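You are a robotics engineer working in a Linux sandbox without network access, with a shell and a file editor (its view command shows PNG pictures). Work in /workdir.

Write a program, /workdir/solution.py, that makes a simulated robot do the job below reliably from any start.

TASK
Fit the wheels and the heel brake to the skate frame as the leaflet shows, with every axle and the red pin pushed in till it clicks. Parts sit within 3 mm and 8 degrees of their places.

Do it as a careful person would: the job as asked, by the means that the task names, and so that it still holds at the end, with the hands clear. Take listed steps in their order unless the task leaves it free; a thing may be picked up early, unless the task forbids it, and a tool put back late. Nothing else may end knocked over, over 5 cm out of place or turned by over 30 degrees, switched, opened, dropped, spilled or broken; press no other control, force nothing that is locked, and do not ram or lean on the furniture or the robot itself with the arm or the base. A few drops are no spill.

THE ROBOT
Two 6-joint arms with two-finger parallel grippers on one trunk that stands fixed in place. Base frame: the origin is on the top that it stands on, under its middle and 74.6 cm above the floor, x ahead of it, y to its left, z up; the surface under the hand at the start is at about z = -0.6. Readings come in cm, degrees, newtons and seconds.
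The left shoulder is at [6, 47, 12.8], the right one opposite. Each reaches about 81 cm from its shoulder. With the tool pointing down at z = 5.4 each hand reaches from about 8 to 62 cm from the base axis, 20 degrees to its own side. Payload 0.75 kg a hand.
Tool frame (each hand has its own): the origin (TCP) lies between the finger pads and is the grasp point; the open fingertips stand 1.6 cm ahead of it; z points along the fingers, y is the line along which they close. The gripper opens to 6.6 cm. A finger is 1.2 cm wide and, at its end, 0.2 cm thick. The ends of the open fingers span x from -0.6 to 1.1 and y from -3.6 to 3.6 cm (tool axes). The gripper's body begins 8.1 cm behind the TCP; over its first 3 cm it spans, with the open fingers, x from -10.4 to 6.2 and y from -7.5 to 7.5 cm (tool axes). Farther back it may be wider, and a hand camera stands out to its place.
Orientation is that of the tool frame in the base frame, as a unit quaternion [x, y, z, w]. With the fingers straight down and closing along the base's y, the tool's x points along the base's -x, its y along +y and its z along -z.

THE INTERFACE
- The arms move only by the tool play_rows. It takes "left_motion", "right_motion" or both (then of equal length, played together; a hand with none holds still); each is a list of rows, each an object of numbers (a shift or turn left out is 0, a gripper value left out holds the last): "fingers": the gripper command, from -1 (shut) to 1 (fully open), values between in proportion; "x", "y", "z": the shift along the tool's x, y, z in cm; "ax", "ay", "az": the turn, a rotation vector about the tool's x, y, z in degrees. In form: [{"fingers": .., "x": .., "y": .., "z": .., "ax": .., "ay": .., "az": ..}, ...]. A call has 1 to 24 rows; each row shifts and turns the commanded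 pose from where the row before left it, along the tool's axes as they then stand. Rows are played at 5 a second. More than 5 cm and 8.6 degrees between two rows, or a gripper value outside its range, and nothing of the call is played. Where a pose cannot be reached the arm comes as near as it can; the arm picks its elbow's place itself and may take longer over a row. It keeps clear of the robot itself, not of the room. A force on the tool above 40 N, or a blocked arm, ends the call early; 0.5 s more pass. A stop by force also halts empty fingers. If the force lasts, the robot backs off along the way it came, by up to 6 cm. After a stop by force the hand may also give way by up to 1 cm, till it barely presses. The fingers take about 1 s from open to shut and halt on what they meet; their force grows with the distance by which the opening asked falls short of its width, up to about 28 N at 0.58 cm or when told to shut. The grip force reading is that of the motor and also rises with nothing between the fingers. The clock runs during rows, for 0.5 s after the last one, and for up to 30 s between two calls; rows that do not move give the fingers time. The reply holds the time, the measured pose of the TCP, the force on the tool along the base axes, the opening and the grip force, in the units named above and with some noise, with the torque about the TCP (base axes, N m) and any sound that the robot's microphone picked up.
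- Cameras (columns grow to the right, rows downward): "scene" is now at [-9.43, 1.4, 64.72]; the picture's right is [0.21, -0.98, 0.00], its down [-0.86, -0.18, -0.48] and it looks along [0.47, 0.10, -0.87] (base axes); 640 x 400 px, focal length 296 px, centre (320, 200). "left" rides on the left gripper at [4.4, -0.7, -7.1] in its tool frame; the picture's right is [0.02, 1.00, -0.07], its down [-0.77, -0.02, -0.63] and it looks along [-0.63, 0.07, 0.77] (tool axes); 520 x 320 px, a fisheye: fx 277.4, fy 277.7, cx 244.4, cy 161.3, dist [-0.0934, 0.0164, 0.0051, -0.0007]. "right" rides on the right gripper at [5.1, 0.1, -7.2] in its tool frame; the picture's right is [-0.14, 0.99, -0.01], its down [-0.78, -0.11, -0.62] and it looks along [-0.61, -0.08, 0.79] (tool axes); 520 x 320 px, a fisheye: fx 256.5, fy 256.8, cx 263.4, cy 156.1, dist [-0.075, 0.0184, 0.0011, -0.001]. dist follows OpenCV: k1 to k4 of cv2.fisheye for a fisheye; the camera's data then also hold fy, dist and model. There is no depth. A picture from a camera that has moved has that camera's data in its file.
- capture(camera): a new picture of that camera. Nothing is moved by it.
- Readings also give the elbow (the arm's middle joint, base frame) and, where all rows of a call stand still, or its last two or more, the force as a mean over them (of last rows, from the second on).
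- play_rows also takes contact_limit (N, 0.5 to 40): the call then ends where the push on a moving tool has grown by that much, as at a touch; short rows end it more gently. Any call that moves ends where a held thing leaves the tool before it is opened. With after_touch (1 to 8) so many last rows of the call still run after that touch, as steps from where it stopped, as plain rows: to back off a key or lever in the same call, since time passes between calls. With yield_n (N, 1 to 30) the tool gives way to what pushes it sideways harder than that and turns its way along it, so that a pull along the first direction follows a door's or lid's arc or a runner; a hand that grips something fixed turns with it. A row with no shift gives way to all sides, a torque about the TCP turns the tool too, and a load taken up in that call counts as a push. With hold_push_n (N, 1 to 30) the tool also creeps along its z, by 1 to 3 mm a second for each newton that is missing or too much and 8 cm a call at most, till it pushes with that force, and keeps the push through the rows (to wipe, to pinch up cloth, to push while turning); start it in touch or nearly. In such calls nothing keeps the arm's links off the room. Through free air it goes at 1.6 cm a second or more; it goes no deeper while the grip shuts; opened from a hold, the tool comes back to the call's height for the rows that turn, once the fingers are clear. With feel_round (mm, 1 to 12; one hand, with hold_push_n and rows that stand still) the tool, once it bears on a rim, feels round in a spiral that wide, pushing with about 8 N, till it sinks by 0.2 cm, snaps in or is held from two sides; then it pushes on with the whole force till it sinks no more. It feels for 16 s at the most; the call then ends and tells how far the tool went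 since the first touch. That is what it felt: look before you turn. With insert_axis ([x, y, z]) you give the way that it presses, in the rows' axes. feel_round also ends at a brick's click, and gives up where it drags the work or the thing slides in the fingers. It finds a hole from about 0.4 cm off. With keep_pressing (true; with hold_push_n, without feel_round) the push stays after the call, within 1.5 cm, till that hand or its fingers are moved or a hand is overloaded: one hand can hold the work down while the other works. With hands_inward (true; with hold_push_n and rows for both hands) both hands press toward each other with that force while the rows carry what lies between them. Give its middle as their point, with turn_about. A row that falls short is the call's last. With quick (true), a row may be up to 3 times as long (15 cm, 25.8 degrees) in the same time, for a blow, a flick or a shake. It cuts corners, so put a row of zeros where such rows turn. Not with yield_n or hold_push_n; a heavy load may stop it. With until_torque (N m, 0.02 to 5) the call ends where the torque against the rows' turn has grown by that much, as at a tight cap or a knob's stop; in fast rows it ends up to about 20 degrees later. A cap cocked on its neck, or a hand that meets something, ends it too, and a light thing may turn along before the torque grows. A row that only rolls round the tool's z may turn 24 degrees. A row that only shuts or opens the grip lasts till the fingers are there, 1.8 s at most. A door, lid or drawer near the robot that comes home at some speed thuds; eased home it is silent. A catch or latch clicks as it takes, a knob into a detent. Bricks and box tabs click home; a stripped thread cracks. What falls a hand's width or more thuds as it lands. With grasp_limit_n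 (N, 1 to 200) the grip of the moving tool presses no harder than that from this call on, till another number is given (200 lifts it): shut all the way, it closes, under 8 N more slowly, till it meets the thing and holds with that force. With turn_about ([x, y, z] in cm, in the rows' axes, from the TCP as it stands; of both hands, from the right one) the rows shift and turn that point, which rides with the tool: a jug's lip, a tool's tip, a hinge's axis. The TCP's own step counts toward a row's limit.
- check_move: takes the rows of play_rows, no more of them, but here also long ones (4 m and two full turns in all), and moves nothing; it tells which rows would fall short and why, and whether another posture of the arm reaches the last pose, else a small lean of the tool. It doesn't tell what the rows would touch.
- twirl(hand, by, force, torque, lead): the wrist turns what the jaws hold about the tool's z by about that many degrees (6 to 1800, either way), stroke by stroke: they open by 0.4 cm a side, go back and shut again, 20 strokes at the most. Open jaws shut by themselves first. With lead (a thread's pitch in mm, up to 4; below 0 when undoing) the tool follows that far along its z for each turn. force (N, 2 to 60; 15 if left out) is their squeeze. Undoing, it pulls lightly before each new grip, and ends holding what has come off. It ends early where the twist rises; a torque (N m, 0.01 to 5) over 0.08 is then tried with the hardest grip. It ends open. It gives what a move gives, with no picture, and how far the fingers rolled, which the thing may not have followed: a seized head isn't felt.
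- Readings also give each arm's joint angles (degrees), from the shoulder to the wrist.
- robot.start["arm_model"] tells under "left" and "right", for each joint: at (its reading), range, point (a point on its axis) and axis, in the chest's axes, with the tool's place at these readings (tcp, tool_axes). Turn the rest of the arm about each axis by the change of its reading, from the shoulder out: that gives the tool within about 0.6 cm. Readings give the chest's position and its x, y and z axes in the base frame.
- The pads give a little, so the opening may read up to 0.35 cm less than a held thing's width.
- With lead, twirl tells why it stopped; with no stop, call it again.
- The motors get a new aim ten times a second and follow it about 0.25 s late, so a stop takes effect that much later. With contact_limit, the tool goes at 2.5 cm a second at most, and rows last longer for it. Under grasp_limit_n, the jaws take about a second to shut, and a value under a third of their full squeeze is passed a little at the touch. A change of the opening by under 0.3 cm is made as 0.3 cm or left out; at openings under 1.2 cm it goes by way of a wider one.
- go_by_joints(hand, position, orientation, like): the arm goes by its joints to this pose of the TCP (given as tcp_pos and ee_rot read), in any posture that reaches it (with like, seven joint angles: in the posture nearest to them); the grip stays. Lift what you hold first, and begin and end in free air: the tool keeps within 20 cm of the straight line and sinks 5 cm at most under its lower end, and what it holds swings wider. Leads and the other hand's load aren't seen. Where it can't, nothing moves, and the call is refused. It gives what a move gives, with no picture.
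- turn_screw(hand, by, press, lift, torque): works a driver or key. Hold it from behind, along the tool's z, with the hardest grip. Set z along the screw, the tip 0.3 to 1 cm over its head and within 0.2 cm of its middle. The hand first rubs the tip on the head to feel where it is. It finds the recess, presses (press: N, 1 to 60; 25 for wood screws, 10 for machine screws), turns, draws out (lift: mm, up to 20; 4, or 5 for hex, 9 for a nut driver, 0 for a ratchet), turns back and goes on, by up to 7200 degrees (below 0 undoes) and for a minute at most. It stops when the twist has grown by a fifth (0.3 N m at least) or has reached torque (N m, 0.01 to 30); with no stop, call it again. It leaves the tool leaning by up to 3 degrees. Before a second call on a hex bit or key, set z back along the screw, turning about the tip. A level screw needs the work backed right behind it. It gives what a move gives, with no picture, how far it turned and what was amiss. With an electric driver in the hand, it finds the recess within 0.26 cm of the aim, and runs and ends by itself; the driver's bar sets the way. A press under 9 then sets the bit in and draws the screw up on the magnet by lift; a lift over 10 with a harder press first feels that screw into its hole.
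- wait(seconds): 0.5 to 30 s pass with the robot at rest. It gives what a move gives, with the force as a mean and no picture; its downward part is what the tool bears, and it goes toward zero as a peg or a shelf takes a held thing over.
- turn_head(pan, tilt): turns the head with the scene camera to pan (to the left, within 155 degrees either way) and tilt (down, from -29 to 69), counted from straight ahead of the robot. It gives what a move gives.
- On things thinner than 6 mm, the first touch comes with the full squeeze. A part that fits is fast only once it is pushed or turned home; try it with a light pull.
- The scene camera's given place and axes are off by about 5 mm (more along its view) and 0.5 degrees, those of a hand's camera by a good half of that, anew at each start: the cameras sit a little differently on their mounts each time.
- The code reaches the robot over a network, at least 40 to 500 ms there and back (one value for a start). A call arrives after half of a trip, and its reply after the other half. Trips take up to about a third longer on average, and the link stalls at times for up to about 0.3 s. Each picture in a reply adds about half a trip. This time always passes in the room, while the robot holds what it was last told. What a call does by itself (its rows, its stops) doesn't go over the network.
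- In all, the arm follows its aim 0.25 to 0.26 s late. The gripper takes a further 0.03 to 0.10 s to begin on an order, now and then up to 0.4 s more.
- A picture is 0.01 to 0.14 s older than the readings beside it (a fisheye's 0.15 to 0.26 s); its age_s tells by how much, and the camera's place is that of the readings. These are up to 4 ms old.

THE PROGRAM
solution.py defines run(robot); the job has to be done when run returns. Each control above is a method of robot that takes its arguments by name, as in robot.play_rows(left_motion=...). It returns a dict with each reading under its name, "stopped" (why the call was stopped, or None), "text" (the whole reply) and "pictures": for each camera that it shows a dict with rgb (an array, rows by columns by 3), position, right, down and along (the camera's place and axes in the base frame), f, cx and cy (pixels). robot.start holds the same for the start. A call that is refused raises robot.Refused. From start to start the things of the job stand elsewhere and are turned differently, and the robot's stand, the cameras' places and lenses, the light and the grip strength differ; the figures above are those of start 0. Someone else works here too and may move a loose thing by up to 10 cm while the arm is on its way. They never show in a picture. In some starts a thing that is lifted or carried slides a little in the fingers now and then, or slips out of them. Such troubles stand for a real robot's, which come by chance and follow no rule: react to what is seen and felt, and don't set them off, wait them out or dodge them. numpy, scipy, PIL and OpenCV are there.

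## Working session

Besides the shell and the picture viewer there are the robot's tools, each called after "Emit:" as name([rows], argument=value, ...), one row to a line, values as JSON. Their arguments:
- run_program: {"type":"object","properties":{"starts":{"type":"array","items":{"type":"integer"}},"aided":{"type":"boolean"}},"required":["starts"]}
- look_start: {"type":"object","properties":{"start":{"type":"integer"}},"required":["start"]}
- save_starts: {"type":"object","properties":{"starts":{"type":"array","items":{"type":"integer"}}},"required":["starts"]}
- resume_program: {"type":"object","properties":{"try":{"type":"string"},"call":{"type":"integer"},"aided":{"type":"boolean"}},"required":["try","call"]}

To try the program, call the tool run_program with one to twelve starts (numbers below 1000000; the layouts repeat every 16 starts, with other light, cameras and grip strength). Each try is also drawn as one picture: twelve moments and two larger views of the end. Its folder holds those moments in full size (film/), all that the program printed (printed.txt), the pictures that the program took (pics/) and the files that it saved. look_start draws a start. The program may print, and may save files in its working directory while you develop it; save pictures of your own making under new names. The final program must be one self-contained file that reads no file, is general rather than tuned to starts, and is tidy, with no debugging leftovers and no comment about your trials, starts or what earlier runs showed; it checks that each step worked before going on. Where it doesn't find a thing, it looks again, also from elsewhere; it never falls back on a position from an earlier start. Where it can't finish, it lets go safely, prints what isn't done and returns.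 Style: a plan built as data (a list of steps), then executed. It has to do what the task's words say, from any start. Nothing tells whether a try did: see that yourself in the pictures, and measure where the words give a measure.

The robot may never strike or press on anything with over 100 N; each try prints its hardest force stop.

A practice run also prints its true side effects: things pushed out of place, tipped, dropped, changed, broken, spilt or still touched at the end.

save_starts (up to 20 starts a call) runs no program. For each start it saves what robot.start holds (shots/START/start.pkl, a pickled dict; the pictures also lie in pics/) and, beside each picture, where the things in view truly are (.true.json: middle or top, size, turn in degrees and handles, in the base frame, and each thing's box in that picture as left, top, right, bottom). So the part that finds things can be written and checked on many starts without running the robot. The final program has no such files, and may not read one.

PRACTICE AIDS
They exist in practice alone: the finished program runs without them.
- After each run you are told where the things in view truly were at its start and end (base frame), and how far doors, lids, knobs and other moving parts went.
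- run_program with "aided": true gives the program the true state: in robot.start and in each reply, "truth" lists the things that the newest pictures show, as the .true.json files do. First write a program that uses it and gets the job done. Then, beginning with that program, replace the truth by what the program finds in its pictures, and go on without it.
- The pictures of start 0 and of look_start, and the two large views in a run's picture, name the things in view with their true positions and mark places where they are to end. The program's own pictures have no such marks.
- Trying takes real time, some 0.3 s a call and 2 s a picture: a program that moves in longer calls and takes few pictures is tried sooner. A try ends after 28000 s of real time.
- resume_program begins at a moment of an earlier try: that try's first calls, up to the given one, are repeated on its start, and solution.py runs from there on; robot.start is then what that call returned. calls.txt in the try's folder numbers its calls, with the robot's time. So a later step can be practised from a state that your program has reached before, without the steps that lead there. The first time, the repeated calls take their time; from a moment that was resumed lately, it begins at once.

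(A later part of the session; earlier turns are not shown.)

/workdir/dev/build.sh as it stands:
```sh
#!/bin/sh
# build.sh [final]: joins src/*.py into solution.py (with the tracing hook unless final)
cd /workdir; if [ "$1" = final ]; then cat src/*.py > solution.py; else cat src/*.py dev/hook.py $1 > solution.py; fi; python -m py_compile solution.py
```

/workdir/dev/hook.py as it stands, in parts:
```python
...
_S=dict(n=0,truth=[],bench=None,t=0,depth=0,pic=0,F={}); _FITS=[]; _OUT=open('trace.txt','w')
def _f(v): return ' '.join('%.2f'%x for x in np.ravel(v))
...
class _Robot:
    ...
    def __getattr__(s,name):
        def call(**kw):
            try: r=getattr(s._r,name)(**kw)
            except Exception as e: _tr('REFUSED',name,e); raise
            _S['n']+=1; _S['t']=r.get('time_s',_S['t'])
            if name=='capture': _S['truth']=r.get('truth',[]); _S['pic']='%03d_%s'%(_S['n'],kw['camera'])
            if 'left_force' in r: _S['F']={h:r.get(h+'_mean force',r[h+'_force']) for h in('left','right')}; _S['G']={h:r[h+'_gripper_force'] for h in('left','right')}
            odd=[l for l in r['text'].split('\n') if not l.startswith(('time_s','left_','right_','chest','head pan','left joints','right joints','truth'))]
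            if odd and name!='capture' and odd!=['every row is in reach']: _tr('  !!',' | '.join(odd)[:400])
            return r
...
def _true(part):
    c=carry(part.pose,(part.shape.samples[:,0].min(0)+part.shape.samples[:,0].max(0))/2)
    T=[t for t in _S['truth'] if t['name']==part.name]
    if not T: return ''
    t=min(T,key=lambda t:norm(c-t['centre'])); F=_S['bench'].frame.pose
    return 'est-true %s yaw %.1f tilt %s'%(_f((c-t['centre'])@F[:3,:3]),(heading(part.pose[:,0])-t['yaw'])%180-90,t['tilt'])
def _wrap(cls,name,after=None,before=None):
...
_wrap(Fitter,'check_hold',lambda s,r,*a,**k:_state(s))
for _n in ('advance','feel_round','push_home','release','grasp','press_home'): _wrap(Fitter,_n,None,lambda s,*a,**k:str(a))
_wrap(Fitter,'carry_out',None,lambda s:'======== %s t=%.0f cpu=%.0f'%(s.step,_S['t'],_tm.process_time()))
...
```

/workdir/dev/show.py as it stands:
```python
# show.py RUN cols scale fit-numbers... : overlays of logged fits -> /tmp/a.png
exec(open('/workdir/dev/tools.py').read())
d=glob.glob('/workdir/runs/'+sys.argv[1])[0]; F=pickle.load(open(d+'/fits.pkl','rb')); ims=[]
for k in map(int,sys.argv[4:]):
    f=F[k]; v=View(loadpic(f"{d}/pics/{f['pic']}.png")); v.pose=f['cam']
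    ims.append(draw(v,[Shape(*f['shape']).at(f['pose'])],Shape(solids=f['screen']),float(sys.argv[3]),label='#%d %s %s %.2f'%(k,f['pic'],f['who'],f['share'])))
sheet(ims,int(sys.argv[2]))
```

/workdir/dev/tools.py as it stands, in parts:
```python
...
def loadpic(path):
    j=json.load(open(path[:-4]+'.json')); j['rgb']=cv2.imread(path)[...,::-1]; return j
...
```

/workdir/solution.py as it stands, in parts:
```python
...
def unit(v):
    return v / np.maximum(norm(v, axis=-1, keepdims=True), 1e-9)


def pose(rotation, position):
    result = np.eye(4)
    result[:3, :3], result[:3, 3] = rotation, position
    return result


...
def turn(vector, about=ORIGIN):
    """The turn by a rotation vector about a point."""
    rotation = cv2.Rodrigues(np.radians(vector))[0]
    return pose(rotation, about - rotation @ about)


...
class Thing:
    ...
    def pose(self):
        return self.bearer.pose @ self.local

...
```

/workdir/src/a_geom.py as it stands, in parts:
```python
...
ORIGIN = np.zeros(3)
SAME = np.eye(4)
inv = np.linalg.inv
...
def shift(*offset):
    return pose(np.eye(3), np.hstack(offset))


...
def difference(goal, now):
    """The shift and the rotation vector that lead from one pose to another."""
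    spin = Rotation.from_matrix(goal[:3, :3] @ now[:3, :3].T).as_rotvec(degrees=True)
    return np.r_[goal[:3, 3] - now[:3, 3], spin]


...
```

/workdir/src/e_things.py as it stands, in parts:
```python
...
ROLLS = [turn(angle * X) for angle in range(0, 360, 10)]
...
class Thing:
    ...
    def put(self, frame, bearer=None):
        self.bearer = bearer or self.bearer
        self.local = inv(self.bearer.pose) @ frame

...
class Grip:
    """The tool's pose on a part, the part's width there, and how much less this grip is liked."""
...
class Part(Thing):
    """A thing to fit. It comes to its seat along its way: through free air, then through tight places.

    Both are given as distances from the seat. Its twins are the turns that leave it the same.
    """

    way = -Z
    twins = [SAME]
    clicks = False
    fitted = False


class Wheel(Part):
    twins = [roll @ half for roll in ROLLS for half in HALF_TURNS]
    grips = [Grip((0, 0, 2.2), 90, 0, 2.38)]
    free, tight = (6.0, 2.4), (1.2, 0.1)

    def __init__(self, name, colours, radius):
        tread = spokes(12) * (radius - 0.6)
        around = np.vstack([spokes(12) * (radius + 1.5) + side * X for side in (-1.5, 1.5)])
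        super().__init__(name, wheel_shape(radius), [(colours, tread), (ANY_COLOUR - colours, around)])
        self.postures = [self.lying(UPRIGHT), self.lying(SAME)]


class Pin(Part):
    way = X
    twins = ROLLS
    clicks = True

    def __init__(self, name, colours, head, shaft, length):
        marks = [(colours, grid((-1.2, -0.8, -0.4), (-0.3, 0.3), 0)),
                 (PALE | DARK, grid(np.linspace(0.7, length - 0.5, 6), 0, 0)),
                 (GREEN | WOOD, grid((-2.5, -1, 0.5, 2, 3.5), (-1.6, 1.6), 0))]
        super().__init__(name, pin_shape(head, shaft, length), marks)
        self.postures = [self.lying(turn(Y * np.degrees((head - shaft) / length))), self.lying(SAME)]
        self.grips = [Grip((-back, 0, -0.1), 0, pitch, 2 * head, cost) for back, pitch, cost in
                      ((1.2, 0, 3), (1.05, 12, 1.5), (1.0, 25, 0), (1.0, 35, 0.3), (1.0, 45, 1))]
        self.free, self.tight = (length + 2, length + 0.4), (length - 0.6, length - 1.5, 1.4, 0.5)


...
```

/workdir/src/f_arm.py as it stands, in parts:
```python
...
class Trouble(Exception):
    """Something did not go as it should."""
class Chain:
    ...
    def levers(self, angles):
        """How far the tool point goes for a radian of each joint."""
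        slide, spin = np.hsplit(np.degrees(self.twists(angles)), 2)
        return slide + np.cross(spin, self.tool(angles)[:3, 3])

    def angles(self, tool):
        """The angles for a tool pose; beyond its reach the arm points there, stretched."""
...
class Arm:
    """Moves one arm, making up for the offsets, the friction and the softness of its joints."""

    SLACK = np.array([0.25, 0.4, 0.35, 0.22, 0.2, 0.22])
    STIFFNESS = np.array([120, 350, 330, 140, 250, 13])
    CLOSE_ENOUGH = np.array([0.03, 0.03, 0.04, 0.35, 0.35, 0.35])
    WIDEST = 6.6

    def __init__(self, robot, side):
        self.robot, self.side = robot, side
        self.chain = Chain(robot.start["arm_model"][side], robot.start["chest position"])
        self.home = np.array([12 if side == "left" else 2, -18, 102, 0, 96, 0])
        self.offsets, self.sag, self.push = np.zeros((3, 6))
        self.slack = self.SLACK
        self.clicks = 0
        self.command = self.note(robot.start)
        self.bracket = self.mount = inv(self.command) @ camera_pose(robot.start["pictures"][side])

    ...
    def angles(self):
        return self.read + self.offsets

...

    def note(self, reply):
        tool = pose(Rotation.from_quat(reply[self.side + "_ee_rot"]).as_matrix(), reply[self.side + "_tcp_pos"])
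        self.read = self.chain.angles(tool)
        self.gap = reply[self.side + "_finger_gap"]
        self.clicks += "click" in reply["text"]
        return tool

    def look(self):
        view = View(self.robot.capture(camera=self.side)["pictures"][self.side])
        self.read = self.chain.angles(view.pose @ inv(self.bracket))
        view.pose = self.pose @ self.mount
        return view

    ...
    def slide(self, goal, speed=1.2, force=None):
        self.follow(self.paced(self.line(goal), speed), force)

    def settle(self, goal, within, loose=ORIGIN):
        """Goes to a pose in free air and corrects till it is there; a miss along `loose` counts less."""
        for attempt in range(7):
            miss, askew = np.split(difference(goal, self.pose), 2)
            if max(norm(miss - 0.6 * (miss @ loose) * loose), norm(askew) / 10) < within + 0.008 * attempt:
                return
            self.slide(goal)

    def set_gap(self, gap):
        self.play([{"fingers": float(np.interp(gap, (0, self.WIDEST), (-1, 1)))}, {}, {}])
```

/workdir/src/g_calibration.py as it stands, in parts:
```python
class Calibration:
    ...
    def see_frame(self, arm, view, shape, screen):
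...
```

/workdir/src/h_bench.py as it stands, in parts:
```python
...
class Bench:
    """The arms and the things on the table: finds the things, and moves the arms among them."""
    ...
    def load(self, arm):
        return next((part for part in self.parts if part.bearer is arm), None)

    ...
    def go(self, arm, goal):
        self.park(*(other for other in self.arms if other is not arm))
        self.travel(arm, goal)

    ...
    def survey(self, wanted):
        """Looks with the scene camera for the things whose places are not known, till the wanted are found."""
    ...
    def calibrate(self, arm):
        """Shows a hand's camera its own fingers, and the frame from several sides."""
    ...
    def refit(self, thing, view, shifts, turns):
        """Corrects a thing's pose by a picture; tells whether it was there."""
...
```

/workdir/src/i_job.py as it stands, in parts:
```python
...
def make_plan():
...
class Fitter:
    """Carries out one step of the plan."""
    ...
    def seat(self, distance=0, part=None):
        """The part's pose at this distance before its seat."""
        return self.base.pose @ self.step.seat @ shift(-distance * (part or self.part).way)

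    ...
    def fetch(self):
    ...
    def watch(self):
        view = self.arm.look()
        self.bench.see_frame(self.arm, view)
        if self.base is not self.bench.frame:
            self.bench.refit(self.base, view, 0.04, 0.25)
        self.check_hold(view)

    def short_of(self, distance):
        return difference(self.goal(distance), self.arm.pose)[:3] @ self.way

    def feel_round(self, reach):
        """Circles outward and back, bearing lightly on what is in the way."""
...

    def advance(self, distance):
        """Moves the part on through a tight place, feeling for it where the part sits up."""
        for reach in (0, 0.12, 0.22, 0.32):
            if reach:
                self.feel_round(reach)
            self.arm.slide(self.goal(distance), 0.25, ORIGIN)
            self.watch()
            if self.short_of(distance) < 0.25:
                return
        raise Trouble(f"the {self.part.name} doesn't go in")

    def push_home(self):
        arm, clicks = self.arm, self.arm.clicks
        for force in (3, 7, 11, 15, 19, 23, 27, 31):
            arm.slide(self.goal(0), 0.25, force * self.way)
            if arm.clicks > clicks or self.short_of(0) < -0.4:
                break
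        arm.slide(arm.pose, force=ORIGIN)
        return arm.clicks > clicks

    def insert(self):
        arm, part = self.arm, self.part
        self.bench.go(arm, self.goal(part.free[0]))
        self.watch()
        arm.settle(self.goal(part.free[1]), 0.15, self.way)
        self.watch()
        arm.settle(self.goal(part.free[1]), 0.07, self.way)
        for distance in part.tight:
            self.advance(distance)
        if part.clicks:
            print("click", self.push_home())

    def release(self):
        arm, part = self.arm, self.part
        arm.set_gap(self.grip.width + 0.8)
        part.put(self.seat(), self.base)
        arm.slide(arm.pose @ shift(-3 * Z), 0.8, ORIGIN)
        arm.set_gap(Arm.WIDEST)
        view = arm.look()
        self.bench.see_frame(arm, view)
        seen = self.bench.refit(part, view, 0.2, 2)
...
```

```bash
cd /workdir
python - <<'E'
p='src/f_arm.py'; s=open(p).read()
s=s.replace("""    WIDEST = 6.6

""","""    WIDEST = 6.6
    LONGEST_LAG = 6.2

""",1)
s=s.replace("""    def note(self, reply):""","""    def strength(self, tool, way):
        \"\"\"The hardest push along a way that the joints' lag allows.\"\"\"
        return self.LONGEST_LAG / np.abs(self.chain.levers(self.chain.angles(tool)) @ way / self.STIFFNESS).max()

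    def note(self, reply):""",1)
open(p,'w').write(s)

p='src/e_things.py'; s=open(p).read()
s=s.replace("""    clicks = True

""","""    clicks = True
    presses = [roll @ Grip((-2.2, 0, -0.15), 0, pitch, 0).pose for roll in ROLLS for pitch in (30, 45)]

""",1)
s=s.replace("free, tight = (6.0, 2.4), (1.2, 0.1)","free, tight = (6.0, 2.4), (1.2, 0)")
open(p,'w').write(s)

p='src/i_job.py'; s=open(p).read()
i=s.index("    def advance(self, distance):")
s=s[:i]+'''    def advance(self, distance):
        """Moves the part on through a tight place, feeling for it where the part sits up."""
        for reach, force in ((0, 0), (0, 1.5), (0.12, 0), (0.22, 0), (0.32, 0)):
            if reach:
                self.feel_round(reach)
            self.arm.slide(self.goal(distance), 0.25, force * self.way)
            self.watch()
            if self.short_of(distance) < 0.25:
                return
        raise Trouble(f"the {self.part.name} doesn't go in")

    def push_home(self, arm, goal):
        """Pushes harder and harder till the part clicks."""
        clicks, limit = arm.clicks, min(arm.strength(goal, self.way), 30)
        for force in (*np.arange(2, limit - 1, 2), limit):
            arm.slide(goal, 0.25, force * self.way)
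            self.part.clicked = arm.clicks > clicks
            if self.part.clicked or difference(arm.pose, goal)[:3] @ self.way > 0.5:
                break
        arm.slide(arm.pose, force=ORIGIN)

    def press_home(self):
        """Presses on a pin's head with the shut fingers of the hand that is better placed for it."""
        bench, options = self.bench, []
        for arm in bench.arms:
            room = bench.room(arm, 0, self.part)
            for press in self.part.presses:
                poses = [shift(-1.5 * self.way) @ self.seat(self.outstanding()) @ press, self.seat() @ press]
                options.append((room.cost(poses) - min(arm.strength(poses[1], self.way), 30), arm, *poses))
        cost, arm, before, goal = min(options, key=lambda option: option[0])
        if cost == np.inf:
            raise Trouble(f"no hand can press on the {self.part.name}")
        bench.go(arm, before)
        bench.see_frame(arm, arm.look())
        arm.set_gap(0)
        arm.settle(shift(self.way) @ before, 0.15, self.way)
        self.push_home(arm, goal)
        arm.slide(before, 0.6, ORIGIN)
        self.inspect(arm)

    def outstanding(self):
        return difference(self.seat(), self.part.pose)[:3] @ self.way

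    def insert(self):
        arm, part = self.arm, self.part
        self.bench.go(arm, self.goal(part.free[0]))
        self.watch()
        arm.settle(self.goal(part.free[1]), 0.15, self.way)
        self.watch()
        arm.settle(self.goal(part.free[1]), 0.07, self.way)
        for distance in part.tight:
            self.advance(distance)
        if part.clicks and arm.strength(self.goal(0), self.way) > 14:
            self.push_home(arm, self.goal(0))

    def release(self):
        arm, part = self.arm, self.part
        part.put(self.seat(self.outstanding() if part.clicks and not part.clicked else 0), self.base)
        arm.set_gap(self.grip.width + 0.8)
        arm.slide(arm.pose @ shift(-3 * Z), 0.8, ORIGIN)
        self.inspect(arm)

    def inspect(self, arm):
        arm.set_gap(Arm.WIDEST)
        view = arm.look()
        self.bench.see_frame(arm, view)
        self.bench.refit(self.part, view, 0.2, 2)

    def carry_out(self):
        self.fetch()
        self.insert()
        self.release()
        if self.part.clicks and not self.part.clicked:
            self.press_home()
        self.part.fitted = True


def run(robot):
    bench = Bench(robot)
    bench.survey(bench.things)
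    for arm in reversed(bench.arms):
        bench.calibrate(arm)
    for step in make_plan():
        try:
            Fitter(bench, step).carry_out()
        except Trouble as trouble:
            print(step, trouble)
            robot.wait(seconds=3)
            return
'''
open(p,'w').write(s)
p='src/e_things.py'; s=open(p).read()
s=s.replace("    fitted = False\n","    clicked = fitted = False\n")
open(p,'w').write(s)

p='dev/hook.py'; s=open(p).read()
s=s.replace("_S['pic']='%03d_%s'%(_S['n'],kw['camera'])","_S['pic']+=1")
s=s.replace("'release','grasp','press_home'): _wrap(Fitter,_n,None,lambda s,*a,**k:str(a))","'release','grasp','press_home'): _wrap(Fitter,_n,None,lambda s,*a,**k:str([x for x in a if np.isscalar(x)]))\n_wrap(Fitter,'inspect',lambda s,r,*a,**k:'at %s %s'%(_f(difference(inv(s.seat())@s.part.pose,SAME)),_true(s.part)))")
open(p,'w').write(s)
p='dev/show.py'; s=open(p).read()
s=s.replace("ims=[]\n","ims=[]\nif os.path.exists('/tmp/a.png'): os.remove('/tmp/a.png')\nP=sorted(glob.glob(d+'/pics/*.png'),key=lambda p:int(os.path.basename(p).split('_')[0])); P=[p for p in P if '/000_' not in p]\n")
s=s.replace("""loadpic(f"{d}/pics/{f['pic']}.png")""","loadpic(P[f['pic']-1])")
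open(p,'w').write(s)
E
dev/build.sh
```

```text
(no output)
```

Emit:
run_program(starts=[6,4,7], aided=true)

```text
start 6: the program ran to its end; ended at 917 s after 497 calls; force stops 0; side effects: sk pin is still touched; picture: runs/015_start6/film.png
truly, at the start (base frame, cm): white wheel middle [26.9, 46.1, 4.1], turned 74.0 degrees; orange wheel middle [20.3, 47.9, 4.3], turned 74.0 degrees; orange wheel middle [29.3, 54.9, 4.3], turned 74.0 degrees; white wheel middle [22.8, 56.8, 4.1], turned 74.0 degrees; brake holder middle [38.5, -11.3, 1.8], turned -66.0 degrees; brake pad middle [31.1, -7.3, 1.8], turned -88.0 degrees; gold axle middle [23.8, -14.1, 1.9], turned -87.0 degrees; gold axle middle [24.0, -18.1, 1.9], turned -87.0 degrees; gold axle middle [24.2, -22.1, 1.9], turned -87.0 degrees; black axle middle [24.8, -26.1, 1.9], turned -87.0 degrees; red pin middle [25.0, -30.1, 1.8], turned -87.0 degrees; skate leaflet middle [55.9, 7.7, 13.2], turned -81.0 degrees; axle rest middle [24.0, -22.1, 1.0], turned -87.0 degrees; wheel rack middle [24.9, 51.5, 1.2], turned -106.0 degrees
truly, at the end (base frame, cm): white wheel middle [25.5, 29.1, 6.5], turned -87.0 degrees; orange wheel middle [25.8, 21.3, 6.5], turned -87.0 degrees; orange wheel middle [26.2, 13.5, 6.5], turned -88.0 degrees; white wheel middle [26.5, 5.7, 6.5], turned -87.0 degrees; brake holder middle [26.6, 2.0, 6.4], turned -87.0 degrees; brake pad middle [26.8, -0.6, 8.2], turned -87.0 degrees; gold axle middle [24.8, 29.1, 6.5], turned -88.0 degrees; gold axle middle [25.1, 21.3, 6.5], turned -88.0 degrees; gold axle middle [25.4, 13.5, 6.5], turned -88.0 degrees; black axle middle [25.6, 5.7, 6.5], turned -87.0 degrees; red pin middle [23.5, -0.9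, 7.4], turned -86.0 degrees; axle rest middle [24.0, -22.5, 1.0], turned -87.0 degrees; wheel rack middle [24.7, 51.5, 1.2], turned -106.0 degrees; skate leaflet middle [55.9, 7.7, 13.2], turned -81.0 degrees
red pin through the holder and the pad the red pin doesn't go in

start 4: the program ran to its end; ended at 100 s after 37 calls; force stops 0; side effects: none; picture: runs/015_start4/film.png
truly, at the start (base frame, cm): white wheel middle [28.0, 27.2, 4.1], turned 103.0 degrees; orange wheel middle [21.4, 25.6, 4.3], turned 103.0 degrees; orange wheel middle [26.0, 36.1, 4.3], turned 103.0 degrees; white wheel middle [19.3, 34.9, 4.1], turned -77.0 degrees; brake holder middle [35.5, -24.4, 1.8], turned -114.0 degrees; brake pad middle [51.7, -30.7, 1.8], turned -94.0 degrees; gold axle middle [23.6, -24.6, 1.9], turned -73.0 degrees; gold axle middle [24.7, -28.5, 1.9], turned -73.0 degrees; gold axle middle [25.9, -32.3, 1.9], turned -73.0 degrees; black axle middle [27.4, -36.0, 1.9], turned -73.0 degrees; red pin middle [28.5, -39.9, 1.8], turned -73.0 degrees; skate leaflet middle [58.2, -0.1, 13.2], turned -92.0 degrees; axle rest middle [25.6, -32.4, 1.0], turned -73.0 degrees; wheel rack middle [23.7, 31.0, 1.2], turned -77.0 degrees
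truly, at the end (base frame, cm): white wheel middle [46.0, 10.1, 1.4], turned -86.0 degrees; orange wheel middle [21.4, 25.6, 4.3], turned 103.0 degrees; orange wheel middle [25.9, 36.1, 4.3], turned 103.0 degrees; white wheel middle [19.2, 34.9, 4.1], turned -77.0 degrees; brake holder middle [35.5, -24.4, 1.8], turned -114.0 degrees; brake pad middle [51.7, -30.7, 1.8], turned -94.0 degrees; gold axle middle [23.6, -24.6, 1.9], turned -73.0 degrees; gold axle middle [24.7, -28.5, 1.9], turned -73.0 degrees; gold axle middle [25.9, -32.3, 1.9], turned -73.0 degrees; black axle middle [27.4, -36.0, 1.9], turned -73.0 degrees; red pin middle [28.5, -39.9, 1.8], turned -73.0 degrees; skate leaflet middle [58.3, -0.2, 13.2], turned -92.0 degrees; axle rest middle [25.6, -32.4, 1.0], turned -73.0 degrees; wheel rack middle [23.6, 30.9, 1.2], turned -77.0 degrees
white wheel into place 4 the left arm stopped: stopped in row 9 (left hand): the held thing left the tool; the commanded pose is now the measured one

start 7: the program ran to its end; ended at 832 s after 497 calls; force stops 0; side effects: sk pin is still touched; picture: runs/015_start7/film.png
truly, at the start (base frame, cm): white wheel middle [51.6, 31.7, 4.1], turned 95.0 degrees; orange wheel middle [44.8, 31.0, 4.3], turned 95.0 degrees; orange wheel middle [50.8, 40.8, 4.3], turned 95.0 degrees; white wheel middle [44.0, 40.3, 4.1], turned 95.0 degrees; brake holder middle [40.8, -13.5, 1.8], turned -130.0 degrees; brake pad middle [36.8, -27.4, 1.8], turned -142.0 degrees; gold axle middle [18.4, -13.8, 1.9], turned -127.0 degrees; gold axle middle [16.0, -17.0, 1.9], turned -127.0 degrees; gold axle middle [13.5, -20.2, 1.9], turned -127.0 degrees; black axle middle [11.4, -23.6, 1.9], turned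 -127.0 degrees; red pin middle [9.0, -26.8, 1.8], turned -127.0 degrees; axle rest middle [13.4, -20.0, 1.0], turned -127.0 degrees; wheel rack middle [47.8, 36.0, 1.2], turned -85.0 degrees; skate leaflet middle [63.0, 2.9, 13.2], turned -97.0 degrees
truly, at the end (base frame, cm): white wheel middle [33.1, -0.2, 6.5], turned 82.0 degrees; orange wheel middle [34.2, 7.5, 6.5], turned 82.0 degrees; orange wheel middle [35.4, 15.2, 6.5], turned 82.0 degrees; white wheel middle [36.5, 22.9, 6.5], turned 81.0 degrees; brake holder middle [32.6, -3.9, 6.4], turned -98.0 degrees; brake pad middle [32.3, -6.5, 8.1], turned -98.0 degrees; gold axle middle [35.8, 23.0, 6.5], turned -98.0 degrees; gold axle middle [34.6, 15.3, 6.5], turned -98.0 degrees; gold axle middle [33.5, 7.6, 6.5], turned -98.0 degrees; black axle middle [32.2, -0.1, 6.5], turned -98.0 degrees; red pin middle [29.4, -6.2, 7.4], turned -97.0 degrees; axle rest middle [13.3, -20.2, 1.0], turned -127.0 degrees; wheel rack middle [47.2, 36.0, 1.2], turned -86.0 degrees; skate leaflet middle [63.0, 2.9, 13.2], turned -97.0 degrees
red pin through the holder and the pad the red pin doesn't go in
```

```bash
cd /workdir && for s in 6 7; do grep -E "=====|!!|press_home|feel_round|inspect|choose" runs/015_start$s/trace.txt | grep -v choose | cut -c1-130; grep -B0 -A1 "click" runs/015_start$s/trace.txt | grep slide; done
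```

```text
  22  carry_out ======== white wheel into place 4 t=59 cpu=7
  55    inspect: at -0.02 -0.02 0.01 -0.09 0.34 0.03 est-true -0.08 0.11 -0.14 yaw -0.8 tilt 90
  55  carry_out ======== orange wheel into place 3 t=114 cpu=10
  85    inspect: at 0.01 -0.03 -0.04 -0.03 0.29 0.03 est-true -0.05 -0.00 -0.19 yaw 0.2 tilt 90
  85  carry_out ======== orange wheel into place 2 t=163 cpu=13
 112    inspect: at -0.03 -0.03 -0.03 -0.15 -0.03 -0.11 est-true -0.08 0.10 -0.20 yaw 0.1 tilt 90
 112  carry_out ======== white wheel into place 1 t=209 cpu=15
 137    inspect: at 0.02 -0.03 0.05 -0.08 -0.20 -0.44 est-true -0.07 0.12 -0.16 yaw -0.3 tilt 90
 137  carry_out ======== gold axle through wheel 1 t=251 cpu=18
 176    inspect: at -0.23 0.11 -0.05 0.02 0.15 0.60 est-true 0.14 0.14 -0.13 yaw -0.2 tilt 91
 176   press_home []
 193        !! heard: snap
 202    inspect: at -0.02 0.01 0.03 0.01 1.75 0.95 est-true -0.05 0.08 -0.13 yaw 1.2 tilt 90
 202  carry_out ======== gold axle through wheel 2 t=370 cpu=25
 238    inspect: at -0.46 0.09 -0.12 -0.01 0.22 0.67 est-true 0.12 0.13 -0.25 yaw -0.0 tilt 91
 238   press_home []
 254        !! heard: snap
 263    inspect: at -0.10 0.06 0.07 -0.02 1.79 0.08 est-true -0.13 0.12 -0.09 yaw 0.4 tilt 90
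 263  carry_out ======== gold axle through wheel 3 t=481 cpu=30
 303    inspect: at -0.78 -0.03 -0.13 -0.01 0.37 1.05 est-true 0.11 0.12 -0.26 yaw -0.7 tilt 92
 303   press_home []
 320        !! heard: snap
 325    inspect: at -0.45 0.07 0.19 -0.03 2.25 0.26 est-true -0.46 0.14 0.00 yaw 0.6 tilt 90
 325  carry_out ======== brake holder onto the heel t=592 cpu=36
 356    inspect: at -0.03 0.10 -0.08 0.14 0.00 -0.60 est-true -0.06 0.25 -0.26 yaw -0.3 tilt 90
 356  carry_out ======== black axle through the holder and wheel 4 t=644 cpu=41
 379    feel_round [0.12]
 383    feel_round [0.22]
 403    inspect: at 0.02 -0.00 -0.13 0.00 0.60 -0.07 est-true 0.12 0.05 -0.28 yaw 0.2 tilt 90
 403   press_home []
 424    inspect: at 0.04 0.04 -0.01 0.00 0.80 -0.07 est-true 0.14 0.11 -0.17 yaw 0.2 tilt 90
 424  carry_out ======== brake pad into the holder t=773 cpu=46
 453    inspect: at -0.03 0.06 -0.03 -0.42 0.53 0.17 est-true -0.13 0.24 -0.30 yaw 0.4 tilt 90
 453  carry_out ======== red pin through the holder and the pad t=823 cpu=49
 484    feel_round [0.12]
 488    feel_round [0.22]
 492    feel_round [0.32]
  21  carry_out ======== white wheel into place 4 t=58 cpu=7
  47    feel_round [0.12]
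  55    inspect: at -0.03 0.05 0.07 -0.07 -0.31 0.10 est-true -0.09 0.35 0.04 yaw 0.8 tilt 90
  55  carry_out ======== orange wheel into place 3 t=115 cpu=10
  83    inspect: at -0.02 -0.05 -0.01 -0.04 -0.40 -0.06 est-true -0.16 0.26 -0.03 yaw 0.6 tilt 90
  83  carry_out ======== orange wheel into place 2 t=156 cpu=13
 105    inspect: at 0.02 -0.02 -0.00 0.05 -0.27 -0.31 est-true -0.21 0.29 -0.02 yaw 0.4 tilt 90
 105  carry_out ======== white wheel into place 1 t=189 cpu=15
 127    inspect: at 0.01 0.01 0.06 0.04 -0.39 -0.66 est-true -0.17 0.34 0.01 yaw 0.1 tilt 90
 127  carry_out ======== gold axle through wheel 1 t=222 cpu=18
 175       !! heard: snap
 181    inspect: at 0.14 -0.02 -0.06 -0.00 0.93 -0.25 est-true 0.02 0.31 -0.23 yaw -0.5 tilt 90
 181   press_home []
 205    inspect: at 0.10 -0.03 0.02 0.00 1.08 -0.24 est-true -0.05 0.30 -0.16 yaw -0.4 tilt 90
 205  carry_out ======== gold axle through wheel 2 t=342 cpu=24
 238       !! heard: snap
 247    inspect: at 0.14 0.01 -0.05 0.00 0.67 0.04 est-true 0.08 0.35 -0.22 yaw -0.2 tilt 90
 247   press_home []
 269    inspect: at 0.14 0.03 -0.00 0.00 0.72 -0.05 est-true 0.07 0.36 -0.18 yaw -0.2 tilt 90
 269  carry_out ======== gold axle through wheel 3 t=442 cpu=30
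 293    feel_round [0.12]
 311    inspect: at -0.37 0.05 -0.12 0.01 0.71 0.09 est-true 0.00 0.26 -0.29 yaw 0.8 tilt 91
 311   press_home []
 325        !! heard: snap
 332    inspect: at -0.08 0.03 0.09 0.01 1.99 0.08 est-true -0.23 0.27 -0.12 yaw -0.2 tilt 90
 332  carry_out ======== brake holder onto the heel t=551 cpu=35
 362    inspect: at -0.02 0.10 -0.07 0.16 -0.22 -0.08 est-true -0.27 0.26 -0.16 yaw -0.5 tilt 90
 362  carry_out ======== black axle through the holder and wheel 4 t=598 cpu=39
 405    inspect: at -0.07 0.01 -0.02 0.00 0.43 0.06 est-true -0.13 0.19 -0.18 yaw -0.4 tilt 90
 405   press_home []
 426    inspect: at -0.09 0.03 0.02 0.00 1.18 -0.15 est-true -0.15 0.20 -0.16 yaw -0.6 tilt 90
 426  carry_out ======== brake pad into the holder t=700 cpu=42
 456    inspect: at 0.02 -0.01 0.05 -0.89 0.08 -0.12 est-true -0.28 0.24 -0.22 yaw -0.0 tilt 90
 456  carry_out ======== red pin through the holder and the pad t=748 cpu=46
 484    feel_round [0.12]
 488    feel_round [0.22]
 492    feel_round [0.32]
```

```bash
cd /workdir && sed -n '/brake pad into/,$p' runs/015_start6/trace.txt | grep -v "fit#.*update" | cut -c1-150 | grep -v -E "settle|travel" | head -70; python - <<'E'
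import json
for t in json.load(open('/workdir/shots/6/pics/000_scene.true.json'))['things']:
    if t['name'] in('brake pad','brake holder','red pin'): print({k:t[k] for k in t if k not in('box',)})
E
```

```text
 424  carry_out ======== brake pad into the holder t=773 cpu=46
 424   choose: right [31.  -7.2 -0.1] tilt pick 0 place 0 width 3.0
 429   find: brake pad ('31.26 -6.96 -0.37', '-0.00 -0.01 1.00', 'est-true 0.17 0.32 -0.27 yaw 0.8 tilt 90')
 429    fit#215 refit share 0.65 seen 103 mix 0.2
 429   locate: brake pad 31.27 -6.95 -0.39 est-true 0.18 0.33 -0.29 yaw 0.7 tilt 90
 429   choose: right [31.3 -6.9 -0.4] tilt pick 1 place 0 width 3.0
 429   grasp []
 432     fit#216 refit share 0.79 seen 86 mix 0.4
 432    locate: brake pad 31.18 -6.94 -0.39 est-true 0.09 0.33 -0.29 yaw 0.3 tilt 90
 434     fit#217 refit share 0.72 seen 95 mix 0.2
 434    locate: brake pad 31.14 -6.97 -0.40 est-true 0.05 0.31 -0.30 yaw 0.2 tilt 90
 436     fit#218 refit share 0.68 seen 97 mix 0.3
 436    locate: brake pad 31.16 -6.97 -0.37 est-true 0.07 0.31 -0.27 yaw 0.4 tilt 90
 437    set_gap: 0.00 -> 2.86 (25 N)
 438    slide: miss -0.02 -0.02 -0.32 force 0 read [0.01, -0.27, -4.69]
 439     fit#219 check_hold share 0.67 seen 89 mix 1.8
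 439    check_hold: at 4.31 -6.45 -2.62 -0.23 0.29 1.17 | hand -0.07 -0.03 -0.02 0.04 0.22 -0.35 gap 2.86 est-true 0.12 0.35 -0.39 yaw 0.9 tilt 90
 441   fit#221 refit share 0.83 seen 121 mix 2.5
 441    fit#222 check_hold share 0.66 seen 87 mix 0.2
 441   check_hold: at -0.22 0.08 3.79 -0.27 -0.04 -0.02 | hand -0.07 -0.03 -0.01 0.02 0.53 -0.47 gap 2.86 est-true -0.00 0.35 -0.45 yaw 0.9 tilt 90
 444   fit#224 refit share 0.86 seen 114 mix 0.9
 444    fit#225 check_hold share 0.62 seen 85 mix 0.2
 444   check_hold: at -0.07 -0.19 2.47 -0.71 0.10 -0.07 | hand -0.08 -0.04 -0.01 0.11 0.70 -0.35 gap 2.86 est-true -0.06 0.33 -0.48 yaw -0.0 tilt 90
 445   advance [1.5]
 446    slide: miss 0.03 0.07 0.15 force 0 read [0.79, 1.94, 2.54]
 447    fit#227 refit share 0.88 seen 144 mix 0.7
 447     fit#228 check_hold share 0.59 seen 65 mix 0.2
 447    check_hold: at 0.05 0.06 1.70 0.18 -0.08 -0.23 | hand -0.08 -0.03 -0.01 -0.08 0.58 -0.30 gap 2.86 est-true -0.05 0.37 -0.46 yaw -0.1 tilt 90
 447   advance [0]
 448    slide: miss -0.00 0.10 0.23 force 0 read [0.38, 1.09, 2.33]
 449    fit#230 refit share 0.90 seen 168 mix 1.1
 449     fit#231 check_hold share 0.48 seen 54 mix 0.4
 449    check_hold: at 0.02 0.21 0.23 0.87 0.02 -0.03 | hand -0.07 -0.03 -0.00 -0.08 -0.16 -0.14 gap 2.86 est-true -0.09 0.35 -0.54 yaw 0.2 tilt 90
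 449   release []
 451    slide: miss 0.03 -0.05 -0.12 force 0 read [0.86, 2.64, -2.73]
 453     fit#233 refit share 0.83 seen 87 mix 0.5
 453    inspect: at -0.03 0.06 -0.03 -0.42 0.53 0.17 est-true -0.13 0.24 -0.30 yaw 0.4 tilt 90
 453  carry_out ======== red pin through the holder and the pad t=823 cpu=49
 453   choose: right [ 23.5 -30.2   2. ] tilt pick 12 place 12 width 1.3
 453   grasp []
 456     fit#234 refit share 0.83 seen 530 mix 0.9
 456     fit#235 refit share 0.73 seen 67 mix 0.5
 456    locate: red pin 23.53 -30.37 1.96 est-true 0.16 0.21 0.15 yaw 0.2 tilt 90
 458     fit#236 refit share 0.86 seen 577 mix 0.4
 458     fit#237 refit share 0.81 seen 82 mix 0.4
 458    locate: red pin 23.57 -30.37 1.92 est-true 0.21 0.21 0.12 yaw 0.2 tilt 90
 462     fit#238 refit share 0.81 seen 450 mix 0.3
 462     fit#239 refit share 0.75 seen 76 mix 1.0
 462    locate: red pin 23.68 -30.38 1.81 est-true 0.32 0.16 -0.00 yaw -0.8 tilt 90
 469    set_gap: 0.00 -> 1.26 (26 N)
 470    slide: miss -0.07 -0.13 0.00 force 0 read [-0.04, 0.09, -4.47]
 471     fit#240 check_hold share 0.83 seen 76 mix 0.7
 471    check_hold: at -1.90 -29.65 -1.13 0.56 0.10 -0.99 | hand 0.07 0.00 0.06 0.14 0.03 0.64 gap 1.26 est-true 0.25 0.10 0.04 yaw -0.8 tilt 90
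 474   fit#242 refit share 0.79 seen 69 mix 2.5
 474    fit#243 check_hold share 0.74 seen 70 mix 0.2
 474   check_hold: at -6.72 0.05 -0.13 -0.44 -0.44 -0.01 | hand 0.07 0.01 0.06 0.16 0.29 0.71 gap 1.26 est-true 0.02 0.16 -0.20 yaw -0.7 tilt 91
 476   fit#245 refit share 0.79 seen 61 mix 0.5
 476    fit#246 check_hold share 0.75 seen 70 mix 0.3
 476   check_hold: at -5.24 -0.04 -0.01 -0.35 0.31 -0.12 | hand 0.08 0.00 0.06 0.17 0.69 0.77 gap 1.26 est-true 0.02 0.11 -0.20 yaw -0.8 tilt 90
 476   advance [4.24]
 477    slide: miss -0.20 0.11 0.00 force 0 read [-2.16, -2.19, 1.69]
 478    fit#248 refit share 0.62 seen 36 mix 1.6
 478     fit#249 check_hold share 0.71 seen 60 mix 0.4
 478    check_hold: at -4.48 0.07 -0.07 0.35 0.52 -0.25 | hand 0.07 -0.00 0.06 0.24 1.19 1.09 gap 1.26 est-true 0.00 0.08 -0.22 yaw -1.0 tilt 90
 478   advance [3.34]
 479    slide: miss -0.04 -0.22 -0.03 force 0 read [-2.51, -7.74, -1.63]
 480    fit#251 refit share 0.65 seen 45 mix 0.5
 480     fit#252 check_hold share 0.71 seen 50 mix 0.5
 480    check_hold: at -3.39 -0.21 -0.05 -0.43 1.01 0.38 | hand 0.07 -0.00 0.08 0.17 1.86 0.76 gap 1.26 est-true 0.01 0.06 -0.23 yaw -1.2 tilt 89
 480   advance [1.4]
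{'name': 'brake holder', 'centre': [38.5, -11.3, 1.8], 'size': [9.9, 3.7, 4.6], 'yaw': -66.0, 'tilt': 90, 'foot_top_z': [-0.1, 3.6]}
{'name': 'brake pad', 'centre': [31.1, -7.3, 1.8], 'size': [3.6, 3.8, 3.0], 'yaw': -88.0, 'tilt': 90, 'foot_top_z': [-0.1, 3.7]}
{'name': 'red pin', 'centre': [25.0, -30.1, 1.8], 'size': [1.4, 1.4, 6.4], 'yaw': -87.0, 'tilt': 90, 'foot_top_z': [1.1, 2.5]}
```

```bash
cd /workdir && for s in 6 7; do grep -A1 "snap" runs/015_start$s/trace.txt | grep slide; sed -n '/black axle through/,/brake pad into/p' runs/015_start$s/trace.txt | sed -n '/advance/,/press_home/p' | grep -E "check_hold:|force [1-9]|push_home" | cut -c1-150;  sed -n '/red pin through/,$p' runs/015_start$s/trace.txt | grep "check_hold:" | tail -5 | cut -c1-150; done; python dev/show.py 015_start6 3 1.15 230 231 233 242 251 252
```

```text
 193     slide: miss 0.02 -0.07 0.09 force 20 read [-21.73, 3.63, -1.2]
 254     slide: miss 0.02 -0.12 0.02 force 18 read [-16.75, -7.12, -1.17]
 320     slide: miss -0.02 0.03 0.02 force 20 read [-21.0, -2.16, 0.98]
 375    check_hold: at -4.51 0.30 -0.00 0.51 2.09 -0.09 | hand -0.10 -0.01 0.05 -0.23 -4.65 -0.55 gap 1.46 est-true 0.19 0.07 -0.10 yaw 0.2 tilt 84
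 377    check_hold: at -4.48 0.23 -0.11 0.30 1.67 0.44 | hand -0.11 -0.02 0.08 -0.19 -4.07 -0.43 gap 1.46 est-true 0.22 0.02 -0.09 yaw 0.8 tilt 85
 378    slide: miss -1.13 0.20 -0.31 force 1 read [-5.37, -4.29, 0.22]
 379    check_hold: at -4.47 0.19 -0.32 0.26 0.91 0.16 | hand -0.12 -0.03 0.09 -0.06 -4.30 -0.09 gap 1.46 est-true 0.23 0.08 -0.18 yaw 0.5 tilt 86
 383    check_hold: at -3.91 0.02 0.12 -0.07 -0.24 0.20 | hand -0.12 -0.03 0.08 -0.01 -4.90 0.03 gap 1.46 est-true 0.20 0.02 -0.11 yaw 0.5 tilt 87
 387    check_hold: at -3.52 -0.01 -0.05 -0.14 -1.12 0.16 | hand -0.12 -0.02 0.06 -0.09 -6.32 -0.21 gap 1.46 est-true 0.19 0.01 -0.25 yaw 0.5 tilt 90
 389    check_hold: at -1.43 -0.06 -0.03 0.22 0.05 -0.08 | hand -0.12 -0.03 0.06 -0.09 -6.53 -0.20 gap 1.45 est-true 0.18 0.04 -0.17 yaw 0.2 tilt 89
 391    check_hold: at -0.62 -0.04 -0.03 0.05 0.19 -0.11 | hand -0.13 -0.03 0.06 -0.05 -6.51 -0.09 gap 1.45 est-true 0.18 -0.01 -0.27 yaw 0.2 tilt 89
 391   push_home []
 392    slide: miss 0.09 -0.03 -0.03 force 2 read [-5.02, -11.54, -2.76]
 393    slide: miss 0.09 -0.03 -0.03 force 4 read [-3.29, -0.16, -5.09]
 394    slide: miss 0.10 -0.03 -0.03 force 6 read [-4.94, 4.29, -2.95]
 395    slide: miss 0.12 -0.04 -0.03 force 8 read [-6.81, 4.24, -2.79]
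 396    slide: miss 0.14 -0.03 -0.03 force 10 read [-8.48, 5.91, -2.15]
 397    slide: miss 0.14 -0.02 -0.03 force 12 read [-9.47, 10.0, -1.95]
 398    slide: miss 0.14 -0.03 -0.03 force 14 read [-11.63, 14.08, -1.04]
 482    check_hold: at -2.68 0.01 -0.12 -0.23 0.95 -0.40 | hand 0.07 -0.01 0.08 0.38 2.07 1.64 gap 1.26 est-true 0.11 0.10 -0.28 yaw -0.9 tilt 90
 484    check_hold: at -2.62 -0.02 -0.17 -0.33 0.78 0.18 | hand 0.07 -0.01 0.08 0.43 1.89 1.89 gap 1.28 est-true 0.08 0.10 -0.29 yaw -0.3 tilt 90
 488    check_hold: at -2.57 -0.11 -0.21 -0.35 0.61 0.58 | hand 0.07 -0.01 0.09 0.42 1.75 1.83 gap 1.26 est-true 0.13 0.04 -0.30 yaw -0.8 tilt 90
 492    check_hold: at -2.53 -0.09 -0.21 -0.38 0.86 0.54 | hand 0.08 -0.01 0.08 0.42 1.67 1.84 gap 1.26 est-true 0.07 0.08 -0.30 yaw -0.8 tilt 90
 496    check_hold: at -2.51 -0.09 -0.15 -0.46 0.68 0.74 | hand 0.08 -0.01 0.07 0.40 1.48 1.76 gap 1.28 est-true 0.09 0.08 -0.34 yaw -0.6 tilt 90
 175    slide: miss 0.25 0.00 0.03 force 28 read [-14.74, -2.99, -12.23]
 238    slide: miss 0.18 0.04 -0.01 force 20 read [-12.99, -1.84, -8.86]
 325     slide: miss 0.00 -0.00 -0.03 force 16 read [-19.87, 9.7, -0.42]
 385    check_hold: at -4.32 0.02 0.11 0.03 -0.08 0.26 | hand -0.04 -0.01 0.02 0.04 -0.14 0.15 gap 1.44 est-true -0.12 0.12 -0.14 yaw -0.2 tilt 90
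 387    check_hold: at -4.04 0.01 0.08 -0.03 0.42 -0.05 | hand -0.04 -0.01 0.03 0.20 -0.34 0.51 gap 1.44 est-true -0.15 0.16 -0.18 yaw -0.5 tilt 90
 388    slide: miss 0.49 -0.03 0.09 force 2 read [-1.12, -0.68, 0.89]
 389    check_hold: at -2.89 -0.03 0.07 0.22 0.40 -0.28 | hand -0.04 -0.01 0.03 0.16 -0.13 0.42 gap 1.44 est-true -0.03 0.16 -0.18 yaw -0.7 tilt 90
 391    check_hold: at -1.53 -0.03 0.06 0.32 1.04 -0.08 | hand -0.04 -0.01 0.04 0.20 0.58 0.51 gap 1.44 est-true -0.08 0.17 -0.22 yaw -0.5 tilt 89
 393    check_hold: at -0.72 -0.00 0.02 -0.05 0.98 0.13 | hand -0.04 -0.01 0.04 0.23 1.08 0.57 gap 1.44 est-true -0.08 0.18 -0.15 yaw -0.3 tilt 89
 393   push_home []
 394    slide: miss 0.06 -0.02 -0.00 force 2 read [-5.95, -9.93, -2.49]
 395    slide: miss 0.05 -0.05 -0.06 force 4 read [-4.22, -1.28, 0.15]
 396    slide: miss 0.05 -0.04 -0.06 force 6 read [-4.64, 6.23, 0.77]
 397    slide: miss 0.05 -0.04 -0.06 force 8 read [-6.37, 5.46, 0.0]
 398    slide: miss 0.05 -0.07 -0.06 force 10 read [-8.55, 3.0, -1.17]
 399    slide: miss 0.04 -0.05 -0.07 force 12 read [-12.26, -2.46, -0.23]
 400    slide: miss 0.05 -0.02 -0.10 force 15 read [-13.43, 7.82, 2.01]
 482    check_hold: at -2.68 0.03 -0.13 -0.38 0.60 0.15 | hand 0.05 -0.01 -0.07 0.22 1.00 1.19 gap 1.24 est-true -0.19 0.13 -0.24 yaw -0.7 tilt 90
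 484    check_hold: at -2.52 0.01 -0.14 -0.39 0.69 0.06 | hand 0.05 -0.01 -0.07 0.30 0.87 1.58 gap 1.24 est-true -0.23 0.17 -0.23 yaw -0.7 tilt 90
 488    check_hold: at -2.35 -0.02 -0.13 -0.37 1.09 0.26 | hand 0.05 -0.01 -0.07 0.33 1.21 1.68 gap 1.24 est-true -0.23 0.13 -0.20 yaw -1.6 tilt 89
 492    check_hold: at -2.19 -0.01 -0.12 -0.48 1.01 0.09 | hand 0.05 -0.01 -0.07 0.36 1.51 1.75 gap 1.24 est-true -0.15 0.13 -0.16 yaw -0.7 tilt 89
 496    check_hold: at -2.17 -0.05 -0.08 -0.44 1.38 0.07 | hand 0.05 -0.01 -0.08 0.36 2.26 1.76 gap 1.24 est-true -0.21 0.08 -0.22 yaw -1.8 tilt 89
```

View /tmp/a.png

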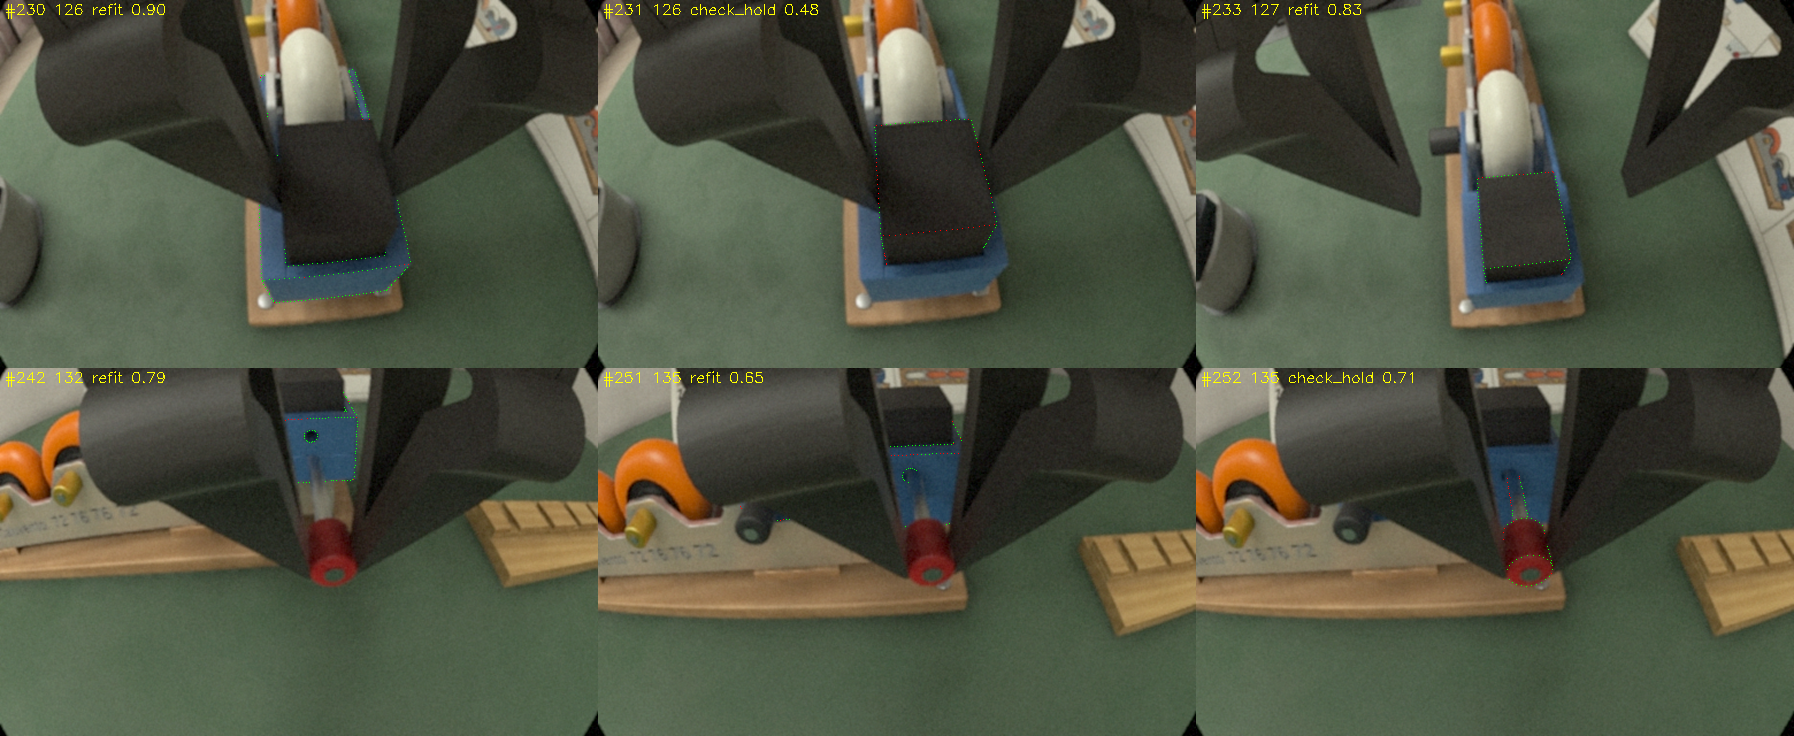

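```bash
cd /workdir && cat > dev/e6.py <<'E'
def run(robot):
    import pickle
    st=pickle.load(open('/workdir/shots/6/start.pkl','rb')); now=robot.start; robot.start=st
    a=Arm(robot,'right'); a.command=a.note(now)
    way=turn(2*Z)[:3,0]; p0=a.pose[:3,3]; q0=a.read
    def rep(r):
        a.note(r); print('  d',(a.pose[:3,3]-p0).round(2),(a.read-q0).round(1),'F',r['right_force'],r['time_s'],[l for l in r['text'].split('\n') if not l.startswith(('time_s','left_','right_','chest','head pan','left joints','right joints','truth'))]); return r
    L=a.chain.levers(a.angles); d=L.T@(L@way/a.STIFFNESS); print(np.radians(d),unit(d))
    ax=(a.pose[:3,:3].T@unit(d)).tolist()
    for f in (14,17,20,23,26):
        r=rep(robot.play_rows(right_motion=[{}]*15,hold_push_n=f,insert_axis=ax))
        if 'snap' in r['text']: print([k for k in r if 'hear' in k or 'sound' in k]); break
    rep(robot.wait(seconds=1))
    rep(robot.play_rows(right_motion=[{}]*3))
    rep(robot.play_rows(right_motion=[dict(zip('xyz',(-2*np.array(ax)).tolist()))]+[{}]*2))
E
cat src/*.py dev/e6.py > solution.py
```

```text
(no output)
```

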